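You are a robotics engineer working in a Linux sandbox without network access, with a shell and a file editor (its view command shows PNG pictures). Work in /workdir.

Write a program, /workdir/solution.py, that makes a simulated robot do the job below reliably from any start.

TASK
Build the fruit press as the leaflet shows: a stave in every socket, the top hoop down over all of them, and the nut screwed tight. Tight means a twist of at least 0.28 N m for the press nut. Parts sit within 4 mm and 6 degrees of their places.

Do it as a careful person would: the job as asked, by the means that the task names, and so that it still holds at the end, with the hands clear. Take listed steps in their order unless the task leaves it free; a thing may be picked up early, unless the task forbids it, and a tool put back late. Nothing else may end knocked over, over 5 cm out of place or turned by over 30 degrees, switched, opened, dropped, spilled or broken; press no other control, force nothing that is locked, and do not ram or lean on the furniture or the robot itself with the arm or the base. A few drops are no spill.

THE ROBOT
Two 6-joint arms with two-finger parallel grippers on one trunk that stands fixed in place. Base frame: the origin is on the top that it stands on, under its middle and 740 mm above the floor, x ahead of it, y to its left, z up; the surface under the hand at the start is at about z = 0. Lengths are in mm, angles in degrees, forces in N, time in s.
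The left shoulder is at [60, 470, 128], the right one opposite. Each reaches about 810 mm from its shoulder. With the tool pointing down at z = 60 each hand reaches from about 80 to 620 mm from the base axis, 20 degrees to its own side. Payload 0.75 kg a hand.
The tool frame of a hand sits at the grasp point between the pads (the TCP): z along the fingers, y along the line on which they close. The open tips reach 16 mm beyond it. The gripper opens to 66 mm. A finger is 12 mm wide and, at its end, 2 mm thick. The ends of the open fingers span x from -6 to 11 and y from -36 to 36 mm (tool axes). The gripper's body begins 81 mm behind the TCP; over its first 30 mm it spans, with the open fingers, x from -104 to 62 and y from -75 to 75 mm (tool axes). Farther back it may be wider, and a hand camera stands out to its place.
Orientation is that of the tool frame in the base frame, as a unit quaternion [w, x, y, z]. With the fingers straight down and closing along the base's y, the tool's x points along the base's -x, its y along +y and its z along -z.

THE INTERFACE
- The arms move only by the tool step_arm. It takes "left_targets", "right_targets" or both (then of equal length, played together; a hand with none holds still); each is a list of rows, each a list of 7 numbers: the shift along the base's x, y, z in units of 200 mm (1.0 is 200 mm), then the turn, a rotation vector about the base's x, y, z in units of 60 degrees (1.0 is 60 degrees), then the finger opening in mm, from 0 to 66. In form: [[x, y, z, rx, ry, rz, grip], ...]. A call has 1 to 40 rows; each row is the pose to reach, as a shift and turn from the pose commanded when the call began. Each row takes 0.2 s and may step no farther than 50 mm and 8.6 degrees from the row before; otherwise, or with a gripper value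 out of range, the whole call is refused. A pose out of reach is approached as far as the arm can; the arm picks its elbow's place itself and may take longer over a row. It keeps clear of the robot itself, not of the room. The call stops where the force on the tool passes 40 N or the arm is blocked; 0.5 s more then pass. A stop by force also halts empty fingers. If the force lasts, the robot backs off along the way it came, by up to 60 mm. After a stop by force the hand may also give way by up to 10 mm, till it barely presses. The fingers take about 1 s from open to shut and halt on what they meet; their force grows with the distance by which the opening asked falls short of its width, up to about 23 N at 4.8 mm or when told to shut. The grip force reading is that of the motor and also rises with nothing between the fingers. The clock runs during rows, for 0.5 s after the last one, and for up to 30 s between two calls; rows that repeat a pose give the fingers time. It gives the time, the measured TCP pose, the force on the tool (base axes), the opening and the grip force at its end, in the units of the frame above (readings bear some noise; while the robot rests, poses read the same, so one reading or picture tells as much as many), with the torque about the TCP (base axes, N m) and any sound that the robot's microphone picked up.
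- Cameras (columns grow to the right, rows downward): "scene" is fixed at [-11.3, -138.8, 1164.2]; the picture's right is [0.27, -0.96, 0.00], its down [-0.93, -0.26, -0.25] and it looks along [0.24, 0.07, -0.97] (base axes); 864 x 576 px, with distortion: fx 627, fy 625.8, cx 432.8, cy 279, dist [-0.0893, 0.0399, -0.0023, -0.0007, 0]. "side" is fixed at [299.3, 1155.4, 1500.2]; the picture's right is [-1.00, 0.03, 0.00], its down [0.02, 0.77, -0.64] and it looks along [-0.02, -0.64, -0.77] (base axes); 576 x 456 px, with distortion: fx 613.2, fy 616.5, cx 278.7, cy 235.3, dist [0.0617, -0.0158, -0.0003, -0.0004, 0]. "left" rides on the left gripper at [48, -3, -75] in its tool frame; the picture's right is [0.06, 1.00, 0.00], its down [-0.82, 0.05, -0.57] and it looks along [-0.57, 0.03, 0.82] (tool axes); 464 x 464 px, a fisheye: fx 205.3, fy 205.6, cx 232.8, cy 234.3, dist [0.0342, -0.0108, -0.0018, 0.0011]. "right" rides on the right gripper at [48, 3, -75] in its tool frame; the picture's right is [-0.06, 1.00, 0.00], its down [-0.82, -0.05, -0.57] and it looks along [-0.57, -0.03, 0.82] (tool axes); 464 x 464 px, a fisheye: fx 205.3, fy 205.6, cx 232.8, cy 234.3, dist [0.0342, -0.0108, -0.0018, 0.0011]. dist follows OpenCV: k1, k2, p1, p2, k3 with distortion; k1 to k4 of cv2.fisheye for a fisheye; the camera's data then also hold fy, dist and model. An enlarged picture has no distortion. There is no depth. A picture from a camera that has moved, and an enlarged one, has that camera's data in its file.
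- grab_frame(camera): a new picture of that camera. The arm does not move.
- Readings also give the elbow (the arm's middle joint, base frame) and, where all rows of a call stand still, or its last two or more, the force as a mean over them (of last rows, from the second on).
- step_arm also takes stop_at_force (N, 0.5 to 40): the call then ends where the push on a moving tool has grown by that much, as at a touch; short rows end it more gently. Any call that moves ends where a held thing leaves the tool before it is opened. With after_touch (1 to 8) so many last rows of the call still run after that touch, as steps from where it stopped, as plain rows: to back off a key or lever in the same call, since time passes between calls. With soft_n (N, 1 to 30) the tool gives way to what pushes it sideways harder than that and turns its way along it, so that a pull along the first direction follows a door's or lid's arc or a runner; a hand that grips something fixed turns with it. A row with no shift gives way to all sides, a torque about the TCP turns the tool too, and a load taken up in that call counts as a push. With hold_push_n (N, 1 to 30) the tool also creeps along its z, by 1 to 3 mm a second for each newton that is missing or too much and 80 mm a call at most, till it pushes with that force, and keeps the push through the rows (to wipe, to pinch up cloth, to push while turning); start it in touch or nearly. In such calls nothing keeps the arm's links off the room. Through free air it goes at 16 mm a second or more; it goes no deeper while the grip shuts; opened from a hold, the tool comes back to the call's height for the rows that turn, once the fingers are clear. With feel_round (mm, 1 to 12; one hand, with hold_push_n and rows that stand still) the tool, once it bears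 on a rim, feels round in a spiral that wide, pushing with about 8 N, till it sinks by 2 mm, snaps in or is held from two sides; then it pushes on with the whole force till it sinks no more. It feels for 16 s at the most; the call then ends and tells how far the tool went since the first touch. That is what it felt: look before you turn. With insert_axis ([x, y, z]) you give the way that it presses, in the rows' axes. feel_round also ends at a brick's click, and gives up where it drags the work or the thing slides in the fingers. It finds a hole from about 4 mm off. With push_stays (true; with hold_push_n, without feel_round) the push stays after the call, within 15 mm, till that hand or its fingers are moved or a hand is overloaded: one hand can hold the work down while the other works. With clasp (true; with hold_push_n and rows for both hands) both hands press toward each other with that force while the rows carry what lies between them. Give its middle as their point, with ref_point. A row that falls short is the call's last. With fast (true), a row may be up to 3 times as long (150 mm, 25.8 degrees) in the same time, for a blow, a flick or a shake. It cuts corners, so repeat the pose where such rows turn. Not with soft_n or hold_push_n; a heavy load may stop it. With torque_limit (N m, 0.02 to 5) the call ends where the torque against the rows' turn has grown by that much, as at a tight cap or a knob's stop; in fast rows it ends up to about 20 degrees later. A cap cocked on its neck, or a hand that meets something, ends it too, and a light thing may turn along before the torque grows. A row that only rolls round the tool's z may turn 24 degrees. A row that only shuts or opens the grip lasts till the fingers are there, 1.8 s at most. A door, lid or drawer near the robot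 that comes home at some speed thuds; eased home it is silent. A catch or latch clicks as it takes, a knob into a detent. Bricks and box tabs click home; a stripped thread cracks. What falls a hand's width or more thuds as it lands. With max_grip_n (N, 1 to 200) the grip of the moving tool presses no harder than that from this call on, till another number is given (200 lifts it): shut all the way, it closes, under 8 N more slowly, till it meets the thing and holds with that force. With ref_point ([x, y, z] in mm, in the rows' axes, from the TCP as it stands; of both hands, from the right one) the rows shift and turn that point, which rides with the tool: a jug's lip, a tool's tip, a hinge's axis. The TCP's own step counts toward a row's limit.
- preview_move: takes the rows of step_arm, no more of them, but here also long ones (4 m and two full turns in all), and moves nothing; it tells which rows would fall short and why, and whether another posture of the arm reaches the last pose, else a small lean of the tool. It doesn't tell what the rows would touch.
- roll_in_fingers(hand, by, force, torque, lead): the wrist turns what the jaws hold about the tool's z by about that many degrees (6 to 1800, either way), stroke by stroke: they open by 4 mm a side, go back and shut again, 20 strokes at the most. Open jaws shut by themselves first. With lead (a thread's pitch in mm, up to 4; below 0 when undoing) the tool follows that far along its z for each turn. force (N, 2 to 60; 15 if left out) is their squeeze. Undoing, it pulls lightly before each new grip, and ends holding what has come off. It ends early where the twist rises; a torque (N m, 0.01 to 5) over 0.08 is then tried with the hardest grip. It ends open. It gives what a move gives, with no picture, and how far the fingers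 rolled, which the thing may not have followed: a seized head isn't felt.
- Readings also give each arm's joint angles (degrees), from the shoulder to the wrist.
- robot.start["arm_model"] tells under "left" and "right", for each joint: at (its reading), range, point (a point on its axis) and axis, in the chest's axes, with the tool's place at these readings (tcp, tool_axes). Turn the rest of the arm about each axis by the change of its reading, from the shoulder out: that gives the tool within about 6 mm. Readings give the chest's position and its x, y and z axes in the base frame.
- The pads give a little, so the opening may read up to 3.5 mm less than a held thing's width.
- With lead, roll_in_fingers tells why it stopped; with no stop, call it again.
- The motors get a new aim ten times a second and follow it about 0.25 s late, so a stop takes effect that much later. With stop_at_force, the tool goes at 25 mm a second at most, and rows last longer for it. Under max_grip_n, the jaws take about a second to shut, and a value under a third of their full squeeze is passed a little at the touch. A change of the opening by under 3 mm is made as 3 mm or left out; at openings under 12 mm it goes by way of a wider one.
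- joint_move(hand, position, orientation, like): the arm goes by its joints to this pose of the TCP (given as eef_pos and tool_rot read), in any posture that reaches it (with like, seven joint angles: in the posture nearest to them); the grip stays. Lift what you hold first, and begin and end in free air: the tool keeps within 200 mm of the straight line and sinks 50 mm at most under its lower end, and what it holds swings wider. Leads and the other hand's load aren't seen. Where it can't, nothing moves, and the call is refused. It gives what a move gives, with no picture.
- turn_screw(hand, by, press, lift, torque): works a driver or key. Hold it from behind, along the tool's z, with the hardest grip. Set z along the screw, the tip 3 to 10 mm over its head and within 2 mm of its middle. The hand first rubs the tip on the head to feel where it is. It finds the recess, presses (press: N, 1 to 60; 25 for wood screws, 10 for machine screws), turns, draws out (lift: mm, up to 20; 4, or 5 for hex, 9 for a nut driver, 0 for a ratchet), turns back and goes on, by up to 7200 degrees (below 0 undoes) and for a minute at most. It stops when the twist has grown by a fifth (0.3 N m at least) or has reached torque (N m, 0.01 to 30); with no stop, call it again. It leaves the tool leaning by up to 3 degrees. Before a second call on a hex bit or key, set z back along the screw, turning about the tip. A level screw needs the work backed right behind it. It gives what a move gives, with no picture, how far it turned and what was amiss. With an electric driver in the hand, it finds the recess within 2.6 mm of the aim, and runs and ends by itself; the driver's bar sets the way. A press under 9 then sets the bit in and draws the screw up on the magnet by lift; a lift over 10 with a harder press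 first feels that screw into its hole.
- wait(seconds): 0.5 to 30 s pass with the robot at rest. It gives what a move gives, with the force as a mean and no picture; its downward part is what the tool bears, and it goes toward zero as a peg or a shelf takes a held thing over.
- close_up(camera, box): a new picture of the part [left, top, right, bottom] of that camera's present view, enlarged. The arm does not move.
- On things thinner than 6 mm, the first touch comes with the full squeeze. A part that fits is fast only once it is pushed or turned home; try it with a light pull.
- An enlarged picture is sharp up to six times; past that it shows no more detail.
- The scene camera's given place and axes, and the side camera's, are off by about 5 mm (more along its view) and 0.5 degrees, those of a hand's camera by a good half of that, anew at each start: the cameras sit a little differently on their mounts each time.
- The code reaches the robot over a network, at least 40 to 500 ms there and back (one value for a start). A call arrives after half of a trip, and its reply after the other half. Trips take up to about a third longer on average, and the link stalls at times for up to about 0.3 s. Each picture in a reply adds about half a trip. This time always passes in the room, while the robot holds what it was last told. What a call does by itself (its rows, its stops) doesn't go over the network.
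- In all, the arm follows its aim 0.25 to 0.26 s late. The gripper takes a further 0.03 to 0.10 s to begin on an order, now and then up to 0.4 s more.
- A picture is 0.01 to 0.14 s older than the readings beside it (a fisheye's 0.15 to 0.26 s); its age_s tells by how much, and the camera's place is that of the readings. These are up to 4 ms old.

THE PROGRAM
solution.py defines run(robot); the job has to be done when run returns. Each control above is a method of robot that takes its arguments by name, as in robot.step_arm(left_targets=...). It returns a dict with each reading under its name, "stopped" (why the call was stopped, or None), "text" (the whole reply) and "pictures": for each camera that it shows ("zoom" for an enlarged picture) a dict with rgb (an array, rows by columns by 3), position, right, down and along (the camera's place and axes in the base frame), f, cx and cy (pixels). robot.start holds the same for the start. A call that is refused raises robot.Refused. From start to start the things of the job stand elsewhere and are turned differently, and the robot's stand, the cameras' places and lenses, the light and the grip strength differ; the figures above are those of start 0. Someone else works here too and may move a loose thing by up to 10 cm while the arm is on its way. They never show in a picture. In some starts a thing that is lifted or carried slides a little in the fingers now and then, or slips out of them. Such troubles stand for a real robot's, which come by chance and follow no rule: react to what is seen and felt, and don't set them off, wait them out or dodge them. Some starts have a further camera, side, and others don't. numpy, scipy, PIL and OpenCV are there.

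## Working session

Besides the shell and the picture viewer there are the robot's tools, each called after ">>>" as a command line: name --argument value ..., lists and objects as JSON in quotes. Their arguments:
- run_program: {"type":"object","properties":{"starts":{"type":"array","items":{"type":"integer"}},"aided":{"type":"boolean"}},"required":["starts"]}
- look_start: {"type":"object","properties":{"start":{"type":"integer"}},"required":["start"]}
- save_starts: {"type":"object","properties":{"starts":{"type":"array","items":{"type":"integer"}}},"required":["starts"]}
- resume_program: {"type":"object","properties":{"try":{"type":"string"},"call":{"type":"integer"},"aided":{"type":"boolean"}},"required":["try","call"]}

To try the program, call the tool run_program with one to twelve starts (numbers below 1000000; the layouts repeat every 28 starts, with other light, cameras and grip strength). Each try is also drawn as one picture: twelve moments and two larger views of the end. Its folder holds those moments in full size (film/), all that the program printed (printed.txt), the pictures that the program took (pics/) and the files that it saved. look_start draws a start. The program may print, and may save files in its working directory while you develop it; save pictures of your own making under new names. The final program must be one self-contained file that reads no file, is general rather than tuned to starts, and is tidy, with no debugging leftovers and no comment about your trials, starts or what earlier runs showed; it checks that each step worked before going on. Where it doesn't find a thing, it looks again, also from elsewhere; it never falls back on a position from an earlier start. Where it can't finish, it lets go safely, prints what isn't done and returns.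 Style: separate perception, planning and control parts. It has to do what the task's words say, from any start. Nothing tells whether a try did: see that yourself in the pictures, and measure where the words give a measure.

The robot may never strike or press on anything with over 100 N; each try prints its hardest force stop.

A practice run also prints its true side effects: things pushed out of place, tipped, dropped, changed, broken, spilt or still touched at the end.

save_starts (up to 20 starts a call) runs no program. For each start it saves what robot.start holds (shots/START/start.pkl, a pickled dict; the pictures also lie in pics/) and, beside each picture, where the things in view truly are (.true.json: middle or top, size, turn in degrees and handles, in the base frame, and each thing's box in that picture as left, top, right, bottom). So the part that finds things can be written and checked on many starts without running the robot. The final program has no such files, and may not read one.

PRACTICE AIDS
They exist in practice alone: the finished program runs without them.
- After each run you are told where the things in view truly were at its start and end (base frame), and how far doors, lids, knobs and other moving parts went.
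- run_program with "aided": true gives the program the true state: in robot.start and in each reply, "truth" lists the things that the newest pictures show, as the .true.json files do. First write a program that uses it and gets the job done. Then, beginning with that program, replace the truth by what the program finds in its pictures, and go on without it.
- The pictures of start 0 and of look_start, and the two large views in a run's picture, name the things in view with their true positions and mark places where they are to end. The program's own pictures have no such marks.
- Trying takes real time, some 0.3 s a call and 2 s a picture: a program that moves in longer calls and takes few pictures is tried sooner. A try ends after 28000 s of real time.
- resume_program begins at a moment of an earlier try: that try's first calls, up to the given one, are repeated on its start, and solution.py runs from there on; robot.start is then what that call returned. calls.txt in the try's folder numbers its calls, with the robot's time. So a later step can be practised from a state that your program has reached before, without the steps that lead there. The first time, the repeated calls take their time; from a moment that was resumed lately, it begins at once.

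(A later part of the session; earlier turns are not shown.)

View /workdir/v/a.png

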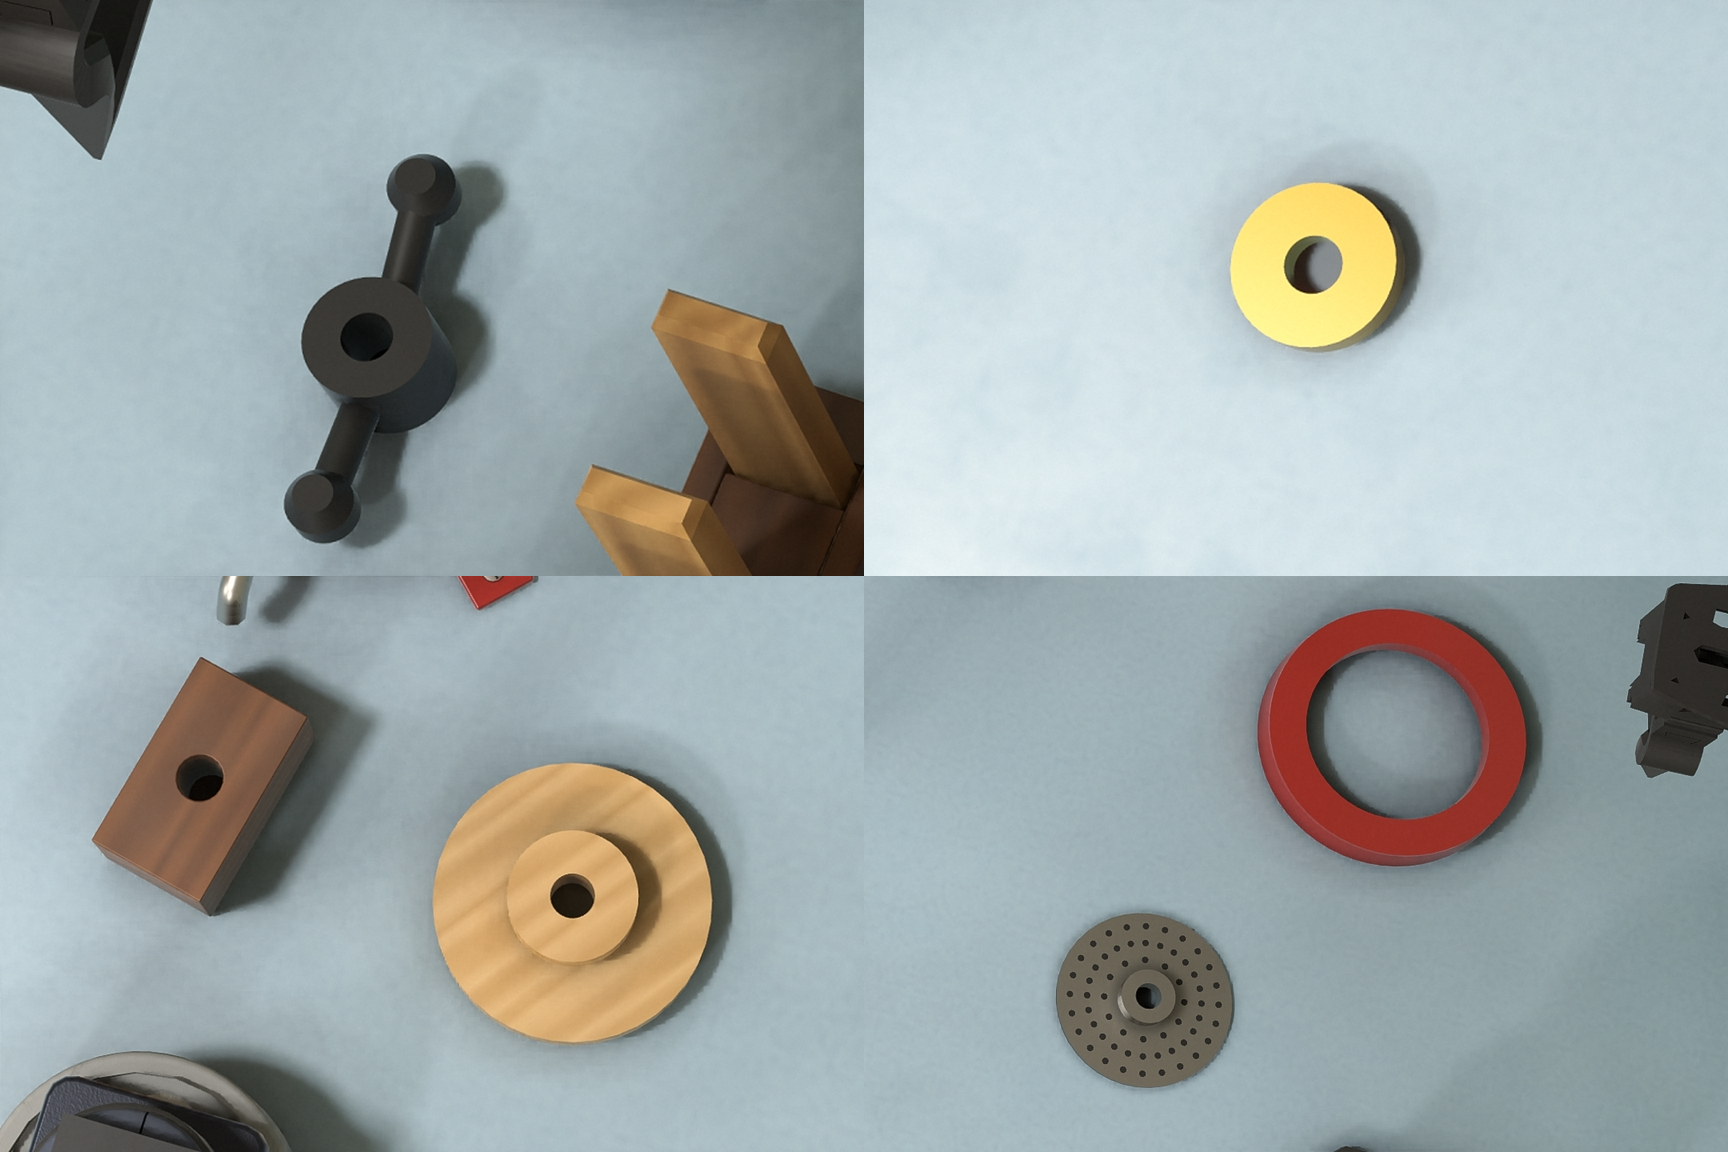

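View /workdir/v/b.png

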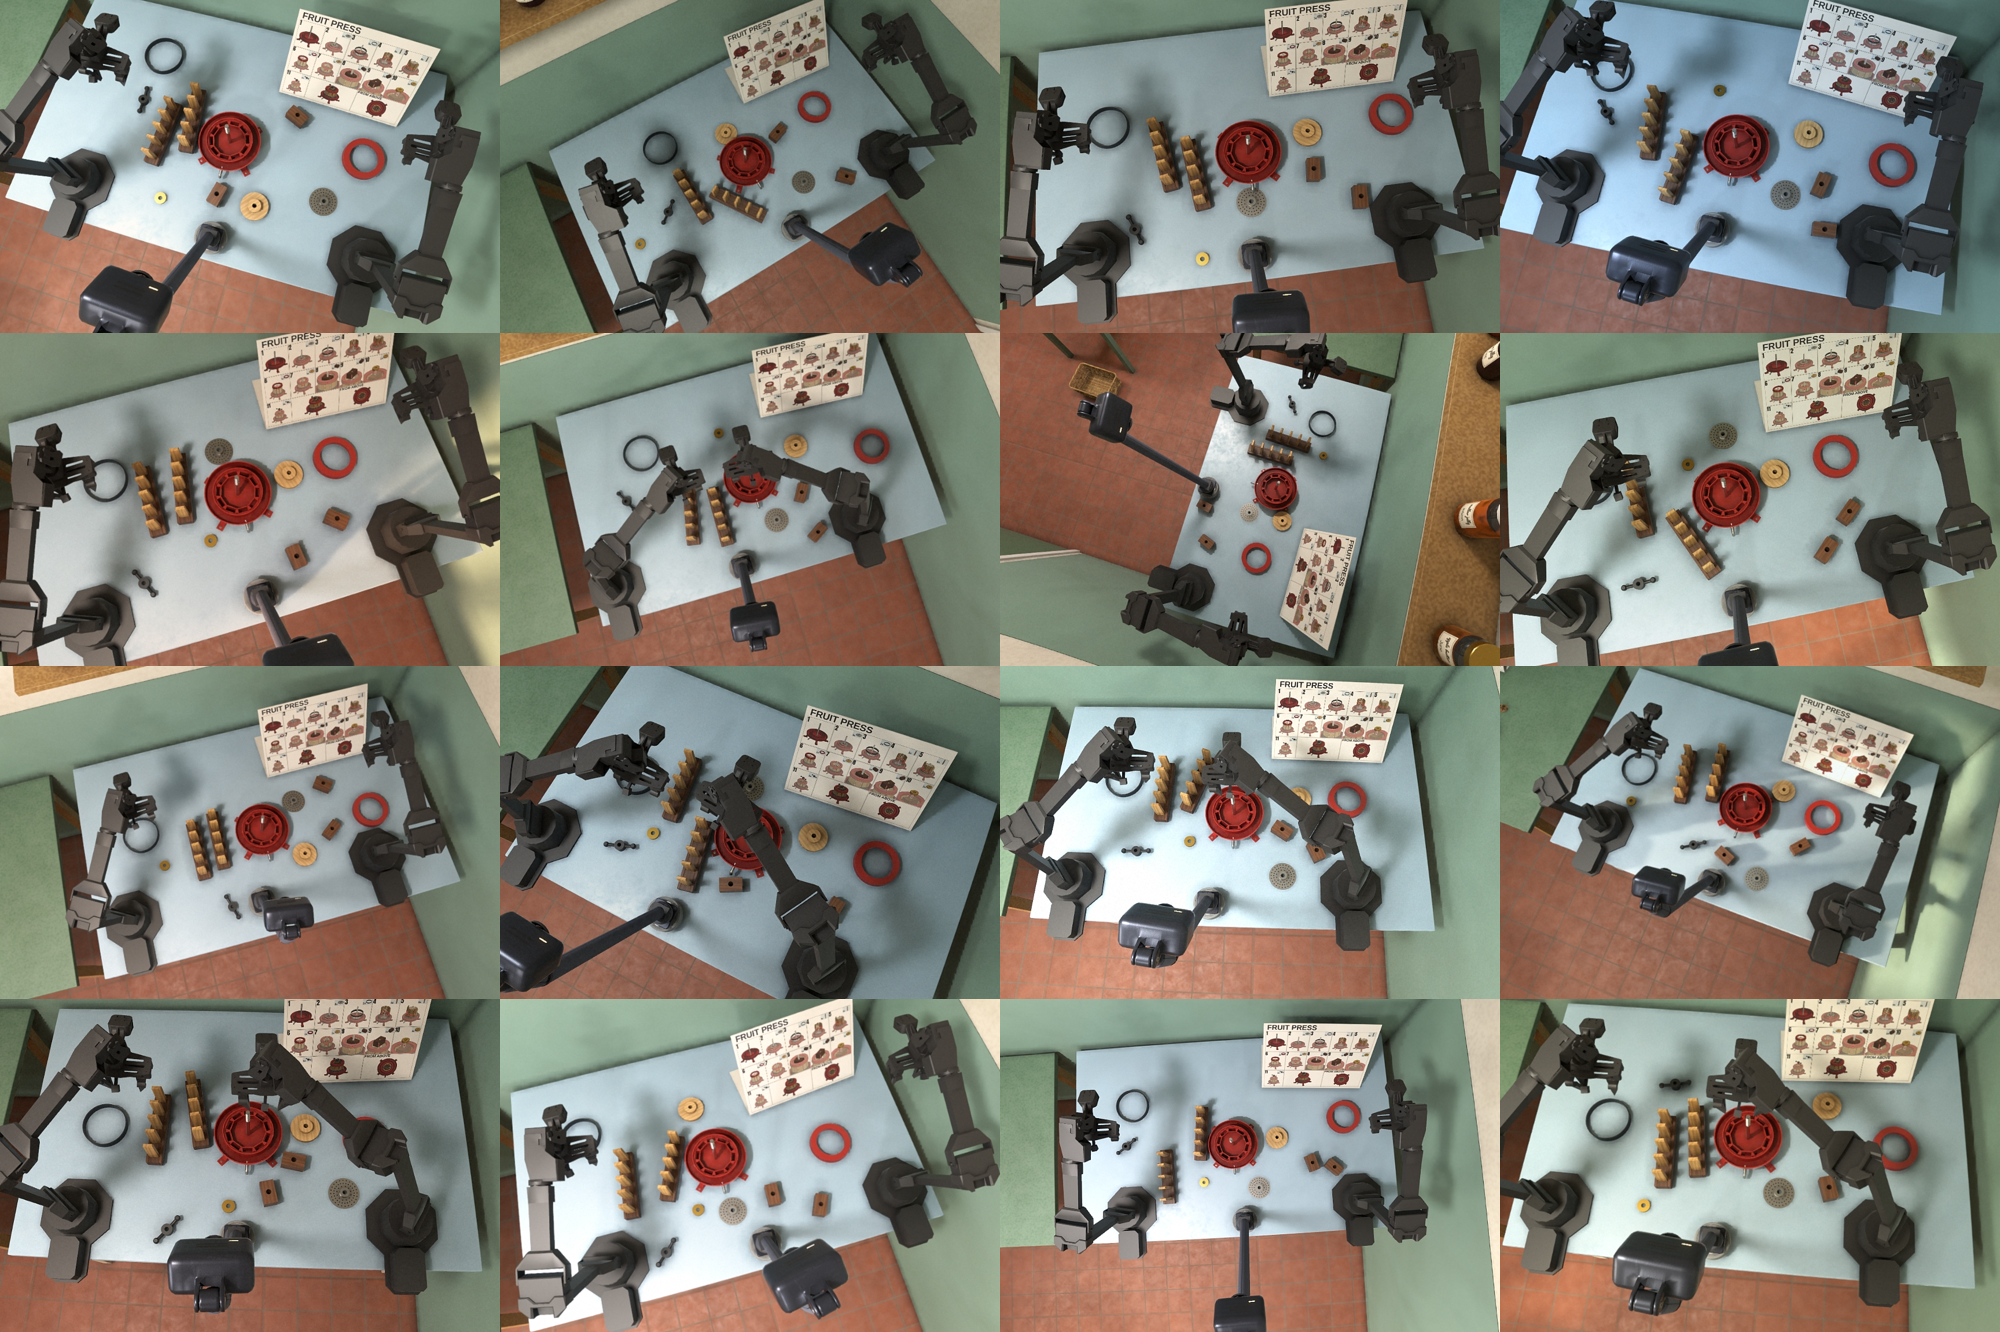

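View /workdir/v/c.png

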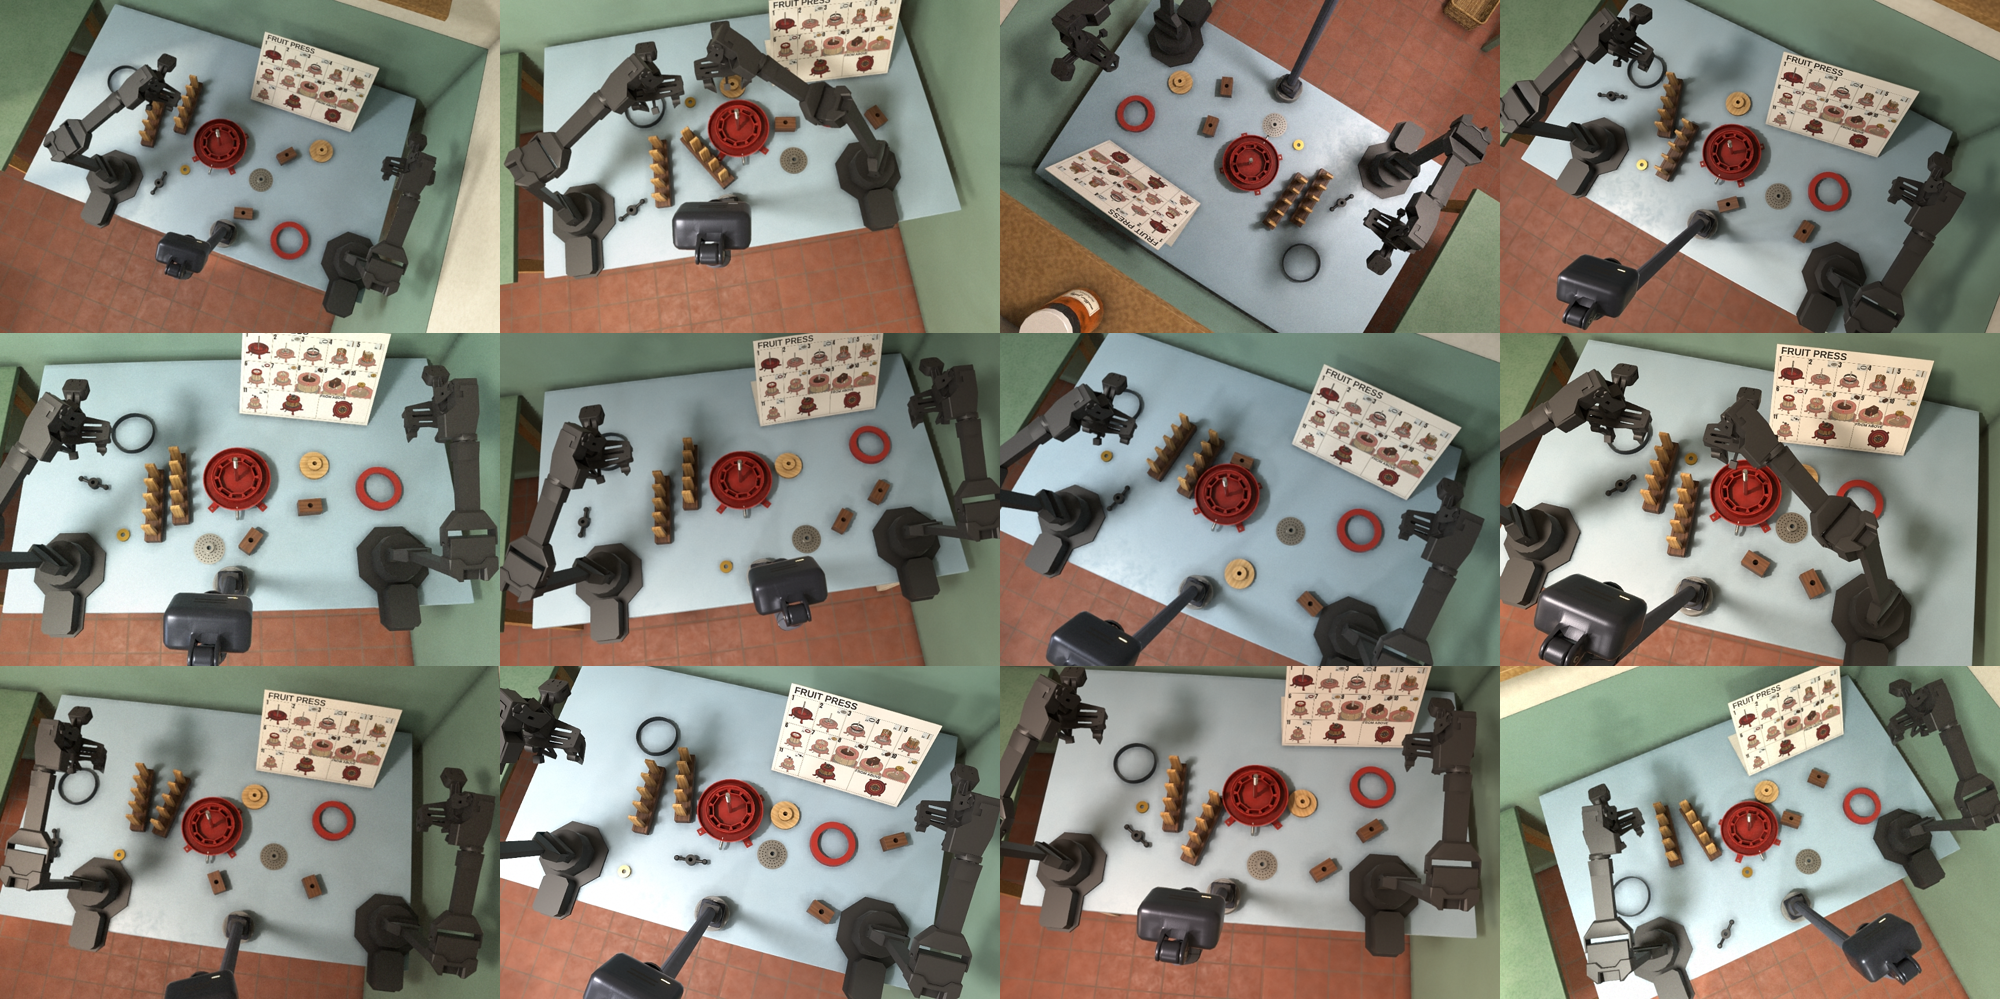

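```bash
cd /workdir; python3 -c "
import pickle,json,glob,numpy as np
names=set()
for i in range(28):
    s=pickle.load(open('shots/%d/start.pkl'%i,'rb'))
    T={}
    for f in glob.glob('shots/%d/pics/*.true.json'%i):
        for t in json.load(open(f))['things']:
            T[(t['name'],tuple(t['centre']))]=t; names.add((t['name'],tuple(t['size'])))
    p=s['pictures']
    print(i,np.round(p['scene']['position']).astype(int),int(p['scene']['f']),'side' in p and np.round(p['side']['position']).astype(int),np.round(s['left_eef_pos']).astype(int),np.round(s['right_eef_pos']).astype(int), s['chest position'])
    print('    ',[(k[0].split()[0][:3]+k[0].split()[1][:3],int(k[1][0]),int(k[1][1])) for k in T if 'stave' not in k[0]], [(int(k[1][0]),int(k[1][1]),int(T[k]['yaw'])) for k in T if 'stave' in k[0]][::9])
print(names)
" | sed "s/'//g"
```

```text
0 [ -11 -139 1164] 627 [ 299 1155 1500] [320 342 303] [ 301 -470  326] [-0.1, -0.0, 128.1]
     [(strdis, 209, -312), (lowhoo, 566, 356), (tophoo, 383, -408), (prepla, 133, -102), (preblo, 136, 21), (preblo, 462, -159)] [(266, 167, 6), (376, 251, -3)]
1 [ -16  193 1219] 554 [ 638 -461 1047] [282 423 345] [ 300 -469  326] [0.1, 0.2, 128.2]
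     [(strdis, 133, -128), (lowhoo, 544, 293), (tophoo, 380, -345), (prepla, 462, 34), (preblo, 63, -275), (preblo, 354, -144)] [(109, 88, 33), (388, 274, 2)]
2 [ -60   17 1264] 727 [-199  654  933] [289 414 303] [ 300 -470  326] [-0.0, -0.0, 127.7]
     [(strdis, 165, -11), (lowhoo, 461, 418), (tophoo, 394, -496), (prepla, 365, -215), (preblo, 237, -212), (preblo, 134, -339)] [(178, 137, 7), (428, 256, 9)]
3 [-108 -145 1252] 727 [-292  580  955] [302 290 348] [ 300 -470  346] [0.1, -0.3, 128.0]
     [(strdis, 148, -193), (lowhoo, 450, 446), (tophoo, 301, -502), (prepla, 353, -231), (preblo, 61, -321), (preblo, 193, -292)] [(78, 151, -7), (378, 263, 5)]
4 [ -28   48 1171] 683 [  27 -614 1007] [345 354 302] [ 300 -470  326] [0.1, 0.0, 128.0]
     [(strdis, 476, -3), (lowhoo, 477, 366), (tophoo, 350, -353), (prepla, 336, -192), (preblo, 81, -132), (preblo, 154, -284)] [(293, 151, -8), (458, 243, 1)]
5 [  -9  -29 1590] 727 [-255 -661  983] [272 101 302] [ 270 -104  301] [0.1, -0.2, 128.1]
     [(strdis, 132, -171), (lowhoo, 526, 258), (tophoo, 303, -613), (prepla, 387, -325), (preblo, 43, -302), (preblo, 203, -289)] [(112, 30, -1), (326, 115, -11)]
6 [ 266 -155 1216] 435 [-758 1196 1121] [301 463 344] [ 300 -470  326] [0.1, -0.1, 127.9]
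     [(strdis, 221, -60), (lowhoo, 454, 479), (tophoo, 312, -254), (prepla, 382, -55), (preblo, 10, -89), (preblo, 69, -247)] [(153, 244, -1), (400, 330, -3)]
7 [ -48  -28 1225] 727 [ 654 1833 1483] [290 204 330] [ 300 -470  326] [-0.1, 0.1, 128.0]
     [(strdis, 522, -45), (lowhoo, 439, 385), (tophoo, 381, -378), (prepla, 361, -179), (preblo, 96, -276), (preblo, 194, -369)] [(108, 64, 25), (442, 252, 5)]
8 [-196   86 1541] 727 [-194  530  969] [313 322 303] [ 301 -470  326] [0.0, 0.0, 128.1]
     [(strdis, 355, -226), (lowhoo, 370, 381), (tophoo, 240, -507), (prepla, 135, -203), (preblo, 386, -354), (preblo, 198, -329)] [(181, 101, -2), (340, 180, 0)]
9 [  28 -289 1230] 706 [632 641 837] [258 132 301] [274 -96 301] [-0.0, 0.0, 128.2]
     [(strdis, 475, -46), (lowhoo, 355, 307), (tophoo, 416, -504), (prepla, 408, -296), (preblo, 163, -135), (preblo, 226, -436)] [(109, -15, 12), (463, 155, 7)]
10 [-147 -145 1245] 641 [ 660 -571 1055] [296 195 333] [280 -79 301] [-0.1, -0.0, 128.0]
     [(strdis, 103, -240), (lowhoo, 448, 347), (tophoo, 389, -473), (prepla, 385, -296), (preblo, 259, -236), (preblo, 188, -352)] [(347, 96, -19), (488, 185, -1)]
11 [-166 -221 1571] 727 [  36 -610 1060] [291 301 332] [ 301 -470  326] [-0.0, 0.0, 127.9]
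     [(strdis, 75, -152), (lowhoo, 329, 448), (tophoo, 388, -310), (prepla, 440, -132), (preblo, 112, -10), (preblo, 243, -264)] [(320, 123, 8), (449, 272, 11)]
12 [-160  -41 1213] 727 [-475  595  777] [318 272 302] [284 -59 300] [-0.0, -0.0, 128.1]
     [(strdis, 147, -306), (lowhoo, 337, 422), (tophoo, 320, -378), (prepla, 348, -193), (preblo, 235, -155), (preblo, 136, -85)] [(293, 123, 11), (417, 249, -1)]
13 [-117   86 1214] 653 [-215 -517  976] [289 422 304] [ 300 -470  326] [0.0, -0.1, 127.9]
     [(strdis, 132, 70), (lowhoo, 520, 517), (tophoo, 272, -311), (prepla, 524, 121), (preblo, 72, -204), (preblo, 145, -67)] [(238, 258, -21), (391, 372, -4)]
14 [ 137  -32 1299] 541 [-192  521 1075] [324 419 331] [ 300 -470  326] [0.0, -0.1, 128.0]
     [(strdis, 129, -66), (lowhoo, 506, 452), (tophoo, 405, -439), (prepla, 332, -152), (preblo, 218, -288), (preblo, 195, -377)] [(277, 168, -5), (285, 310, 1)]
15 [-136 -108 1193] 727 [-504  724 1094] [304 288 303] [285 -58 303] [0.0, -0.1, 128.0]
     [(strdis, 161, -174), (lowhoo, 344, 368), (tophoo, 329, -518), (prepla, 453, -306), (preblo, 181, -315), (preblo, 260, -383)] [(207, 70, 8), (344, 178, 4)]
16 [-138 -137 1566] 727 [-277 -444  970] [288 304 334] [ 301 -470  326] [0.1, 0.1, 127.8]
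     [(strdis, 241, -60), (lowhoo, 442, 601), (tophoo, 59, -234), (prepla, 427, -242), (preblo, 358, -122), (preblo, 94, -42)] [(331, 303, 3), (416, 429, 9)]
17 [-184  -51 1165] 633 [-378  852 1014] [259 131 302] [285 -56 300] [-0.0, 0.0, 128.1]
     [(strdis, 136, -235), (lowhoo, 401, 240), (tophoo, 300, -395), (prepla, 437, -75), (preblo, 235, -539), (preblo, 259, -227)] [(105, -1, 32), (248, 197, -2)]
18 [ 390   78 1238] 583 [-145 -508 1059] [284 441 303] [ 300 -470  326] [-0.0, 0.0, 128.0]
     [(strdis, 140, 27), (lowhoo, 518, 376), (tophoo, 381, -436), (prepla, 191, -359), (preblo, 117, -198), (preblo, 272, -168)] [(269, 214, -4), (390, 280, 0)]
19 [  50 -149 1206] 599 [-564  988  878] [317 359 303] [ 300 -470  326] [-0.1, -0.0, 128.1]
     [(strdis, 208, -181), (lowhoo, 391, 473), (tophoo, 303, -327), (prepla, 438, 104), (preblo, 99, -43), (preblo, 140, -312)] [(91, 205, 1), (392, 341, 19)]
20 [-144  -48 1182] 706 [-395  773 1148] [274 317 328] [ 300 -470  326] [0.1, -0.0, 128.0]
     [(strdis, 110, 64), (lowhoo, 491, 314), (tophoo, 285, -455), (prepla, 366, -260), (preblo, 125, -58), (preblo, 226, -235)] [(205, 148, 4), (332, 227, 0)]
21 [-179   64 1246] 704 [-262  611 1016] [236 346 374] [ 301 -470  327] [-0.0, -0.0, 128.0]
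     [(strdis, 102, -153), (lowhoo, 490, 464), (tophoo, 401, -428), (prepla, 359, -136), (preblo, 140, -273), (preblo, 221, -413)] [(266, 198, -5), (344, 284, -3)]
22 [   6 -165 1207] 676 [-298 -605  791] [275 316 303] [ 301 -470  326] [-0.0, 0.1, 128.1]
     [(strdis, 286, -195), (lowhoo, 475, 504), (tophoo, 368, -395), (prepla, 101, -97), (preblo, 436, 32), (preblo, 96, -324)] [(285, 161, -7), (480, 250, -8)]
23 [-125 -185 1144] 727 [-365  593  715] [287 209 302] [281 -70 301] [-0.1, 0.1, 128.0]
     [(strdis, 252, -217), (lowhoo, 438, 337), (tophoo, 368, -394), (prepla, 408, -220), (preblo, 123, -140), (preblo, 102, -298)] [(120, 79, 5), (409, 190, 1)]
24 [ -30  -38 1247] 656 [-199 1011 1242] [363 455 303] [ 300 -470  326] [-0.1, -0.1, 127.9]
     [(strdis, 244, -84), (lowhoo, 406, 633), (tophoo, 394, -270), (prepla, 445, 6), (preblo, 131, 89), (preblo, 157, -215)] [(285, 302, -13), (472, 393, 3)]
25 [ -18 -120 1163] 661 [527 733 772] [244 374 391] [ 300 -470  326] [-0.0, 0.0, 128.1]
     [(strdis, 220, -126), (lowhoo, 512, 343), (tophoo, 297, -299), (prepla, 350, -134), (preblo, 84, -304), (preblo, 347, -480)] [(268, 173, 13), (381, 298, 3)]
26 [-156  -92 1198] 703 [-414  566  770] [310 345 343] [ 300 -470  326] [0.1, 0.1, 128.0]
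     [(strdis, 106, -105), (lowhoo, 411, 328), (tophoo, 383, -438), (prepla, 311, -217), (preblo, 231, -426), (preblo, 99, -286)] [(115, 109, -19), (390, 180, 0)]
27 [ -32  179 1237] 614 [-236 -381 1072] [353 381 302] [ 301 -470  326] [0.0, 0.2, 127.8]
     [(strdis, 125, -115), (lowhoo, 268, 500), (tophoo, 227, -391), (prepla, 425, -93), (preblo, 390, -289), (preblo, 286, -123)] [(292, 179, 8), (503, 287, -7)]
{(top hoop, (140.0, 140.0, 19.0)), (press plate, (90.0, 90.0, 25.0)), (press block, (68.0, 40.0, 39.0)), (oak stave, (10.0, 28.0, 110.0)), (strainer disc, (92.0, 92.0, 15.0)), (lower hoop, (137.0, 137.0, 20.0))}
```

```bash
cd /workdir; cat > solution.py <<'E'
import numpy as np, time, pickle, os
from scipy.spatial.transform import Rotation as Rot
def run(robot):
    print(os.getcwd(), os.cpu_count(), [a for a in dir(robot) if not a.startswith('_')])
    def show(r,t):
        print('---',round(time.time()-t,2),list(r['pictures'].keys()) if 'pictures' in r else None)
        print(r['text'])
    def mv(d,rv=(0,0,0),g=66,n=None,hand='left',**k):
        n=n or int(max(np.linalg.norm(d)/30,np.linalg.norm(rv)/7,1))+1
        rows=[list(np.array(d)/200*(i+1)/n)+list(np.array(rv)/60*(i+1)/n)+[g] for i in range(n)]
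        t=time.time(); r=robot.step_arm(**{hand+'_targets':rows},**k); show(r,t); return r
    r=mv([0,-200,0])
    print(list(r.keys()))
    t=time.time(); r=robot.wait(seconds=1); show(r,t)
    r=mv([0,-100,0])
    t=time.time(); r=robot.grab_frame(camera='left'); show(r,t)
    t=time.time(); r=robot.close_up(camera='left',box=[130,60,330,260]); show(r,t)
    t=time.time(); r=robot.close_up(camera='left',box=[30,30,430,430]); show(r,t)
    t=time.time(); r=robot.preview_move(left_targets=[[0,0,-0.2,0,0,0,66],[2,0,0,0,0,0,66]]); show(r,t)
    t=time.time(); r=robot.joint_move(hand='left',position=[320,100,330],orientation=[0,0,1,0]); show(r,t)
    r=mv([1,0,0],g=30)
E
```

```text
(no output)
```

>>> run_program --starts '[0]'

```text
start 0: the program ran to its end; ended at 12 s after 9 calls; force stops 0; side effects: none; picture: runs/004_start0/film.png
truly, at the start (base frame, mm): strainer disc middle [209.0, -312.0, 8.0], turned 72.0 degrees; lower hoop middle [566.0, 356.0, 10.0], turned -77.0 degrees; top hoop middle [383.0, -408.0, 10.0], turned 129.0 degrees; oak stave middle [266.0, 167.0, 61.0], turned 6.0 degrees; oak stave middle [311.0, 171.0, 61.0], turned 6.0 degrees; oak stave middle [356.0, 176.0, 61.0], turned 6.0 degrees; oak stave middle [401.0, 180.0, 61.0], turned 6.0 degrees; oak stave middle [446.0, 185.0, 61.0], turned 6.0 degrees; oak stave middle [197.0, 261.0, 61.0], turned -3.0 degrees; oak stave middle [242.0, 258.0, 61.0], turned -3.0 degrees; oak stave middle [287.0, 256.0, 61.0], turned -3.0 degrees; oak stave middle [331.0, 254.0, 61.0], turned -3.0 degrees; oak stave middle [376.0, 251.0, 61.0], turned -3.0 degrees; press plate middle [133.0, -102.0, 13.0], turned 142.0 degrees; press block middle [136.0, 21.0, 20.0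], turned -13.0 degrees; press block middle [462.0, -159.0, 20.0], turned -115.0 degrees
truly, at the end (base frame, mm): strainer disc middle [209.0, -312.0, 8.0], turned 72.0 degrees; lower hoop middle [566.0, 356.0, 10.0], turned -77.0 degrees; top hoop middle [383.0, -408.0, 10.0], turned 129.0 degrees; oak stave middle [266.0, 167.0, 61.0], turned 6.0 degrees; oak stave middle [311.0, 171.0, 61.0], turned 6.0 degrees; oak stave middle [356.0, 176.0, 61.0], turned 6.0 degrees; oak stave middle [401.0, 180.0, 61.0], turned 6.0 degrees; oak stave middle [446.0, 185.0, 61.0], turned 6.0 degrees; oak stave middle [197.0, 261.0, 61.0], turned -3.0 degrees; oak stave middle [242.0, 258.0, 61.0], turned -3.0 degrees; oak stave middle [287.0, 256.0, 61.0], turned -3.0 degrees; oak stave middle [331.0, 254.0, 61.0], turned -3.0 degrees; oak stave middle [376.0, 251.0, 61.0], turned -3.0 degrees; press plate middle [133.0, -102.0, 13.0], turned 142.0 degrees; press block middle [136.0, 21.0, 20.0], turned -13.0 degrees; press block middle [462.0, -159.0, 20.0], turned -115.0 degrees
0.2, 124.1, 56.8]
left_elbow: [186.8, 274.0, 325.1]
left hand out of reach, approached as far as the arm can: row 3 (row 3: joint 5 at its end (1 is at the shoulder); short by 5.0 mm and 0.0 degrees)
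right_eef_pos: [300.4, -470.2, 326.2]
right_tool_rot: [-0.004, 0.001, 1.0, 0.0]
right_contact_force: [-0.4, 0.9, -2.1]
right_ft_torque: [-0.06, -0.2, -0.06]
right_grip_width: 66.1
right_grasp_force: 0.0
right_joint angles: [-0.1, -19.2, 0.0, 90.8, 0.0, 109.0, 0.0]
right_elbow: [16.9, -470.1, 431.0]
left joints allow a turn about the tool's z of: [230.0, -110.0]
chest position: [-0.1, -0.0, 128.1]
chest axes: [[1.0, 0.0, 0.0], [0.0, 1.0, 0.0], [0.0, 0.0, 1.0]]
--- 0.98 ['left']
taken
--- 0.74 ['zoom']
1.60 times; it has an f, cx and cy of its own
--- 0.73 ['zoom']
0.53 times; it has an f, cx and cy of its own
--- 0.49 []
left hand would fall short: row 2 (row 2: joint 5 at its end (1 is at the shoulder); short by 356.0 mm and 0.0 degrees; no clear posture reaches the last pose from here)
--- 0.83 []
clock: 9.8
left_eef_pos: [326.7, 88.7, 307.7]
left_tool_rot: [-0.004, 0.0, 1.0, 0.008]
left_contact_force: [7.6, -13.0, -0.3]
left_ft_torque: [-1.95, -1.46, 0.08]
left_grip_width: 66.1
left_grasp_force: 0.1
left_joint angles: [55.1, 34.4, 0.0, 22.1, -0.1, 124.5, 55.0]
left_elbow: [185.0, 291.0, 341.9]
right_eef_pos: [300.4, -470.2, 326.3]
right_tool_rot: [-0.004, 0.002, 1.0, 0.0]
right_contact_force: [-0.4, -0.2, -1.3]
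right_ft_torque: [-0.09, -0.16, -0.03]
right_grip_width: 66.1
right_grasp_force: 0.0
right_joint angles: [-0.1, -19.2, 0.0, 90.8, 0.0, 109.0, 0.0]
right_elbow: [16.9, -470.1, 431.0]
chest position: [-0.1, -0.0, 128.1]
chest axes: [[1.0, 0.0, 0.0], [0.0, 1.0, 0.0], [0.0, 0.0, 1.0]]
--- 1.02 []
clock: 11.5
left_eef_pos: [326.8, 89.2, 308.2]
left_tool_rot: [-0.003, -0.001, 1.0, 0.008]
left_contact_force: [-2.7, 4.1, -16.4]
left_ft_torque: [-2.46, -1.66, -0.01]
left_grip_width: 30.1
left_grasp_force: 0.0
left_joint angles: [55.0, 34.3, 0.0, 22.2, -0.1, 124.5, 55.0]
left_elbow: [185.0, 291.0, 341.9]
right_eef_pos: [300.3, -470.2, 326.3]
right_tool_rot: [-0.004, 0.002, 1.0, 0.0]
right_contact_force: [-0.7, 0.9, -1.1]
right_ft_torque: [-0.05, -0.13, -0.06]
right_grip_width: 66.1
right_grasp_force: 0.1
right_joint angles: [-0.1, -19.2, 0.0, 90.8, 0.0, 109.0, 0.0]
right_elbow: [16.9, -470.1, 431.0]
left joints allow a turn about the tool's z of: [230.0, -120.0]
chest position: [-0.1, -0.0, 128.1]
chest axes: [[1.0, 0.0, 0.0], [0.0, 1.0, 0.0], [0.0, 0.0, 1.0]]
```

```bash
cd /workdir; d=$(ls -d runs/* | tail -1); grep -v '^right_\|^chest' $d/printed.txt; cat $d/calls.txt | cut -c1-200; ls $d/pics
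```

```text
/workdir/runs/004_start0 2 ['Refused', 'start']
--- 1.36 []
clock: 2.2
left_eef_pos: [320.1, 143.5, 304.5]
left_tool_rot: [0.0, 0.0, 1.0, 0.002]
left_contact_force: [-9.8, 13.7, -11.8]
left_ft_torque: [-0.3, -0.25, -0.08]
left_grip_width: 66.1
left_grasp_force: 0.2
left_joint angles: [51.5, 15.2, 0.0, 54.9, -0.1, 110.1, 51.4]
left_elbow: [145.2, 364.0, 401.9]
left joints allow a turn about the tool's z of: [220.0, -120.0]
['stopped', 'text', 'clock', 'left_eef_pos', 'left_tool_rot', 'left_contact_force', 'left_ft_torque', 'left_grip_width', 'left_grasp_force', 'left_joint angles', 'left_elbow', 'right_eef_pos', 'right_tool_rot', 'right_contact_force', 'right_ft_torque', 'right_grip_width', 'right_grasp_force', 'right_joint angles', 'right_elbow', "left joints allow a turn about the tool's z of", 'chest position', 'chest axes', 'pictures']
--- 1.02 []
clock: 4.1
left_eef_pos: [320.8, 142.0, 304.1]
left_tool_rot: [-0.001, 0.001, 1.0, 0.002]
left_contact_force: [-3.5, 5.9, -3.1]
left_mean force: [-4.24, 6.27, -3.69]
left_ft_torque: [-0.1, -0.01, -0.04]
left_grip_width: 66.1
left_grasp_force: 0.1
left_joint angles: [51.6, 15.5, 0.0, 54.4, -0.1, 110.3, 51.4]
left_elbow: [146.1, 362.0, 400.9]
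--- 1.11 []
clock: 6.0
left_eef_pos: [323.3, 64.9, 300.0]
left_tool_rot: [0.009, 0.001, 1.0, -0.01]
left_contact_force: [1.5, -1.4, -3.8]
left_ft_torque: [-2.43, -1.5, -0.09]
left_grip_width: 66.1
left_grasp_force: 0.0
left_joint angles: [57.0, 38.7, 0.0, 15.7, -0.2, 124.1, 56.8]
left_elbow: [186.8, 274.0, 325.1]
left hand out of reach, approached as far as the arm can: row 3 (row 3: joint 5 at its end (1 is at the shoulder); short by 5.0 mm and 0.0 degrees)
left joints allow a turn about the tool's z of: [230.0, -110.0]
--- 0.98 ['left']
taken
--- 0.74 ['zoom']
1.60 times; it has an f, cx and cy of its own
--- 0.73 ['zoom']
0.53 times; it has an f, cx and cy of its own
--- 0.49 []
left hand would fall short: row 2 (row 2: joint 5 at its end (1 is at the shoulder); short by 356.0 mm and 0.0 degrees; no clear posture reaches the last pose from here)
--- 0.83 []
clock: 9.8
left_eef_pos: [326.7, 88.7, 307.7]
left_tool_rot: [-0.004, 0.0, 1.0, 0.008]
left_contact_force: [7.6, -13.0, -0.3]
left_ft_torque: [-1.95, -1.46, 0.08]
left_grip_width: 66.1
left_grasp_force: 0.1
left_joint angles: [55.1, 34.4, 0.0, 22.1, -0.1, 124.5, 55.0]
left_elbow: [185.0, 291.0, 341.9]
--- 1.02 []
clock: 11.5
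left_eef_pos: [326.8, 89.2, 308.2]
left_tool_rot: [-0.003, -0.001, 1.0, 0.008]
left_contact_force: [-2.7, 4.1, -16.4]
left_ft_torque: [-2.46, -1.66, -0.01]
left_grip_width: 30.1
left_grasp_force: 0.0
left_joint angles: [55.0, 34.3, 0.0, 22.2, -0.1, 124.5, 55.0]
left_elbow: [185.0, 291.0, 341.9]
left joints allow a turn about the tool's z of: [230.0, -120.0]
1 2.2 s step_arm
2 4.1 s wait
3 6.0 s step_arm
4 6.5 s grab_frame
5 7.1 s close_up
6 7.8 s close_up
7 8.5 s preview_move
8 9.8 s joint_move
9 11.5 s step_arm
000_left.json
000_left.png
000_right.json
000_right.png
000_scene.json
000_scene.png
000_side.json
000_side.png
005_left.json
005_left.png
006_zoom.json
006_zoom.png
007_zoom.json
007_zoom.png
```

```bash
cd /workdir; d=runs/004_start0; cat $d/pics/00[567]*.json; python3 -c "
from PIL import Image
ims=[Image.open('$d/pics/'+n+'.png') for n in ['005_left','006_zoom','007_zoom']]
print([i.size for i in ims])
W=Image.new('RGB',(sum(i.size[0] for i in ims),max(i.size[1] for i in ims)));x=0
for i in ims: W.paste(i,(x,0)); x+=i.size[0]
W.save('v/a.png')"
```

```text
{"position": [274.5, 62.9, 372.0], "right": [-0.0591, 0.9981, -0.0144], "down": [0.8092, 0.0564, 0.5848], "along": [0.5846, 0.0229, -0.8111], "f": 205.3, "cx": 232.8, "cy": 234.3, "fy": 205.6, "dist": [0.0342, -0.0108, -0.0018, 0.0011], "model": "fisheye", "age_s": 0.222}{"position": [274.5, 62.8, 371.9], "right": [-0.059, 0.9981, -0.0141], "down": [0.8093, 0.0562, 0.5848], "along": [0.5845, 0.0231, -0.8111], "f": 327.9, "cx": 239.9, "cy": 412.7, "age_s": 0.251}{"position": [274.5, 62.8, 371.8], "right": [-0.0589, 0.9982, -0.0138], "down": [0.8094, 0.0559, 0.5847], "along": [0.5843, 0.0233, -0.8112], "f": 108.2, "cx": 231.8, "cy": 231.8, "age_s": 0.234}[(464, 464), (464, 464), (464, 464)]
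```

View /workdir/v/a.png

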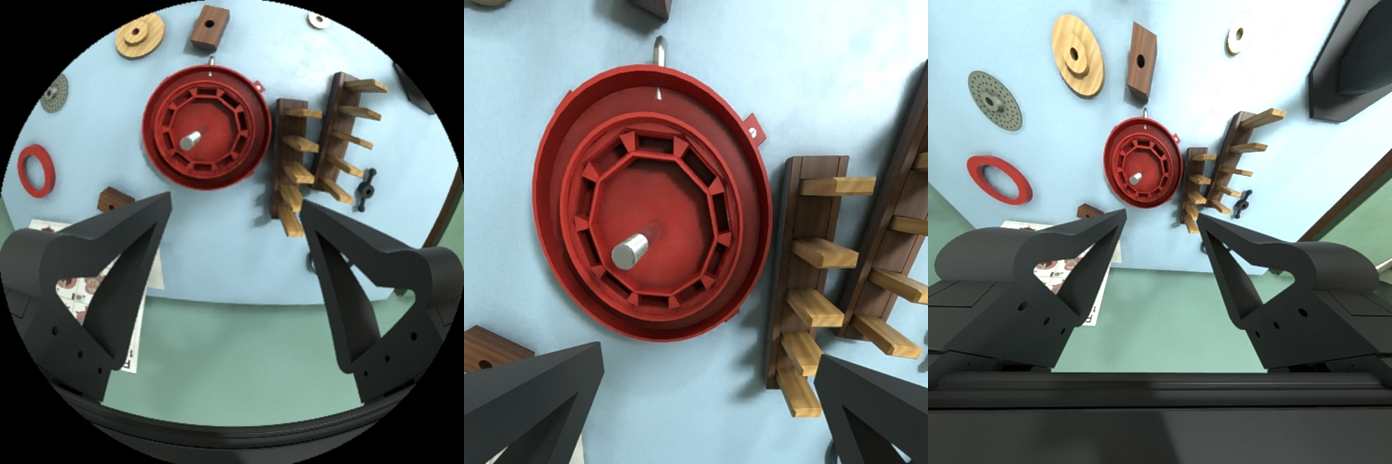

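```bash
mkdir -p /workdir/dev; cd /workdir
cat > dev/x0.py <<'E'
import numpy as np, time, pickle
from scipy.spatial.transform import Rotation as Rot
SH={'left':np.array([60,470,128.]),'right':np.array([60,-470,128.])}
DOWN=np.diag([-1.,1,-1])
def rz(a): return Rot.from_euler('z',a,degrees=True).as_matrix()
def ry(a): return Rot.from_euler('y',a,degrees=True).as_matrix()
def rx(a): return Rot.from_euler('x',a,degrees=True).as_matrix()
def q2R(q): return Rot.from_quat([q[1],q[2],q[3],q[0]]).as_matrix()
def ori(hand,p,tilt=0,roll=0):
    d=np.array(p)-SH[hand]; az=np.degrees(np.arctan2(d[1],d[0]))
    return rz(az)@ry(-tilt)@rz(roll)@DOWN
LOG=[]
class Arm:
    def __init__(s,robot,hand):
        s.robot=robot; s.h=hand; s.read(robot.start); s.cp=s.p.copy(); s.cR=s.R.copy(); s.g=66
    def read(s,r):
        s.r=r; s.p=np.array(r[s.h+'_eef_pos'],float); s.R=q2R(r[s.h+'_tool_rot']); s.q=r[s.h+'_joint angles']; s.F=np.array(r[s.h+'_contact_force'])
    def go(s,p,R=None,g=None,step=35,hold=1,**k):
        R=s.cR if R is None else R; s.g=s.g if g is None else g
        d=np.array(p,float)-s.cp; rv=Rot.from_matrix(R@s.cR.T).as_rotvec(degrees=True)
        n=int(max(np.linalg.norm(d)/step,np.linalg.norm(rv)/7))+1
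        rows=[list(d/200*min(1,(i+1)/n))+list(rv/60*min(1,(i+1)/n))+[s.g] for i in range(n+hold)]
        r=s.robot.step_arm(**{s.h+'_targets':rows},**k); s.read(r); s.cp=np.array(p,float); s.cR=R
        extra=[l for l in r['text'].split('\n') if not l.startswith(('left_','right_','chest','clock')) and 'allow a turn' not in l]
        print(s.h,'t',r['clock'],'cmd',np.round(p,1),'err',np.round(s.p-s.cp,1),np.round(Rot.from_matrix(s.R@s.cR.T).as_rotvec(degrees=True),1),'F',s.F,'w',r[s.h+'_grip_width'],r['stopped'],extra)
        if r['stopped'] or any('reach' in e for e in extra): s.cp=s.p.copy(); s.cR=s.R.copy()
        return r
def snap(robot,cam,name,box=None):
    r=robot.close_up(camera=cam,box=box) if box else robot.grab_frame(camera=cam)
    p=r['pictures']['zoom' if box else cam]
    LOG.append(dict(name=name,cam=cam,pic=p,read={k:v for k,v in r.items() if k not in('pictures','text')},arms={a.h:(a.p,a.R,a.q) for a in ARMS}))
    pickle.dump(LOG,open('log.pkl','wb'))
    return p
ARMS=[]
def proj(p,X):
    c=(np.array(X,float)-p['position'])@np.array([p['right'],p['down'],p['along']]).T
    x,y=c[0]/c[2],c[1]/c[2]
    if p.get('model')=='fisheye':
        r=np.hypot(c[0],c[1]); t=np.arctan2(r,c[2]); x,y=c[0]/r*t*(1+.03*t*t),c[1]/r*t*(1+.03*t*t)
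    return np.array([p['f']*x+p['cx'],p['f']*y+p['cy']])
def boxat(p,X,w):
    u=proj(p,X); H,W=p['rgb'].shape[:2]; u=np.clip(u,w,[W-w,H-w]); return [int(u[0]-w),int(u[1]-w),int(u[0]+w),int(u[1]+w)]
E
cat dev/x0.py > solution.py; cat >> solution.py <<'E'
def run(robot):
    L=Arm(robot,'left'); R=Arm(robot,'right'); ARMS.extend([L,R]); S=robot.start['pictures']
    B=np.array([305,15,50.])
    snap(robot,'scene','base_scene',boxat(S['scene'],B,75))
    # left gripper level, seen from above and side
    L.go([330,330,300],ori('left',[330,330,300]))
    L.go([420,250,250],rz(-30)@ry(-80)@rx(0)@DOWN@rz(90))
    snap(robot,'scene','grip_a',boxat(S['scene'],L.p-60*L.R[:,2],90))
    L.go([420,250,250],rz(-30)@ry(-80)@DOWN)
    snap(robot,'scene','grip_b',boxat(S['scene'],L.p-60*L.R[:,2],90))
    L.go([260,300,300],ori('left',[260,300,300],10))
    snap(robot,'side','base_side',boxat(S['side'],B+[0,0,30],60))
    i=0
    for p,t,ro in [([290,60,260],20,0),([280,70,250],10,60),([330,50,250],15,-50),([260,90,190],25,0),([250,100,200],60,0)]:
        L.go(p,ori('left',p,t,ro),hold=4)
        f=snap(robot,'left','L%d'%i); snap(robot,'left','L%dz'%i,boxat(f,B,110)); snap(robot,'left','L%dzz'%i,boxat(f,B+[0,0,130],40)); i+=1
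    L.go([260,300,300],ori('left',[260,300,300],10))
    R.go([250,-250,300],ori('right',[250,-250,300],10))
    for p,t,ro in [([290,-60,260],20,0),([260,-120,150],60,0),([240,-160,90],70,0)]:
        R.go(p,ori('right',p,t,ro),hold=4)
        f=snap(robot,'right','R%d'%i); snap(robot,'right','R%dz'%i,boxat(f,B,110)); snap(robot,'right','R%dzz'%i,boxat(f,B,50)); i+=1
E
cat > dev/sheet.py <<'E'
import sys,pickle,numpy as np,cv2
def sheet(ims,names=None,cols=4,out='/workdir/v/a.png',h=464):
    ims=[cv2.resize(m,(int(m.shape[1]*h/m.shape[0]),h),interpolation=cv2.INTER_AREA if m.shape[0]>h else cv2.INTER_CUBIC) for m in ims]
    w=max(m.shape[1] for m in ims); cols=min(cols,len(ims)); rows=(len(ims)+cols-1)//cols
    W=np.zeros((rows*h,cols*w,3),np.uint8)
    for i,m in enumerate(ims):
        m=np.ascontiguousarray(m)
        if names: cv2.putText(m,str(names[i]),(4,16),0,.55,(255,0,255),2)
        W[i//cols*h:i//cols*h+h,i%cols*w:i%cols*w+m.shape[1]]=m
    cv2.imwrite(out,W[...,::-1])
if __name__=='__main__':
    L=pickle.load(open(sys.argv[1]+'/log.pkl','rb')); D={l['name']:l for l in L}; n=sys.argv[4:]
    sheet([D[k]['pic']['rgb'] for k in n],n,cols=int(sys.argv[2]),h=int(sys.argv[3]))
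E
```

```text
(no output)
```

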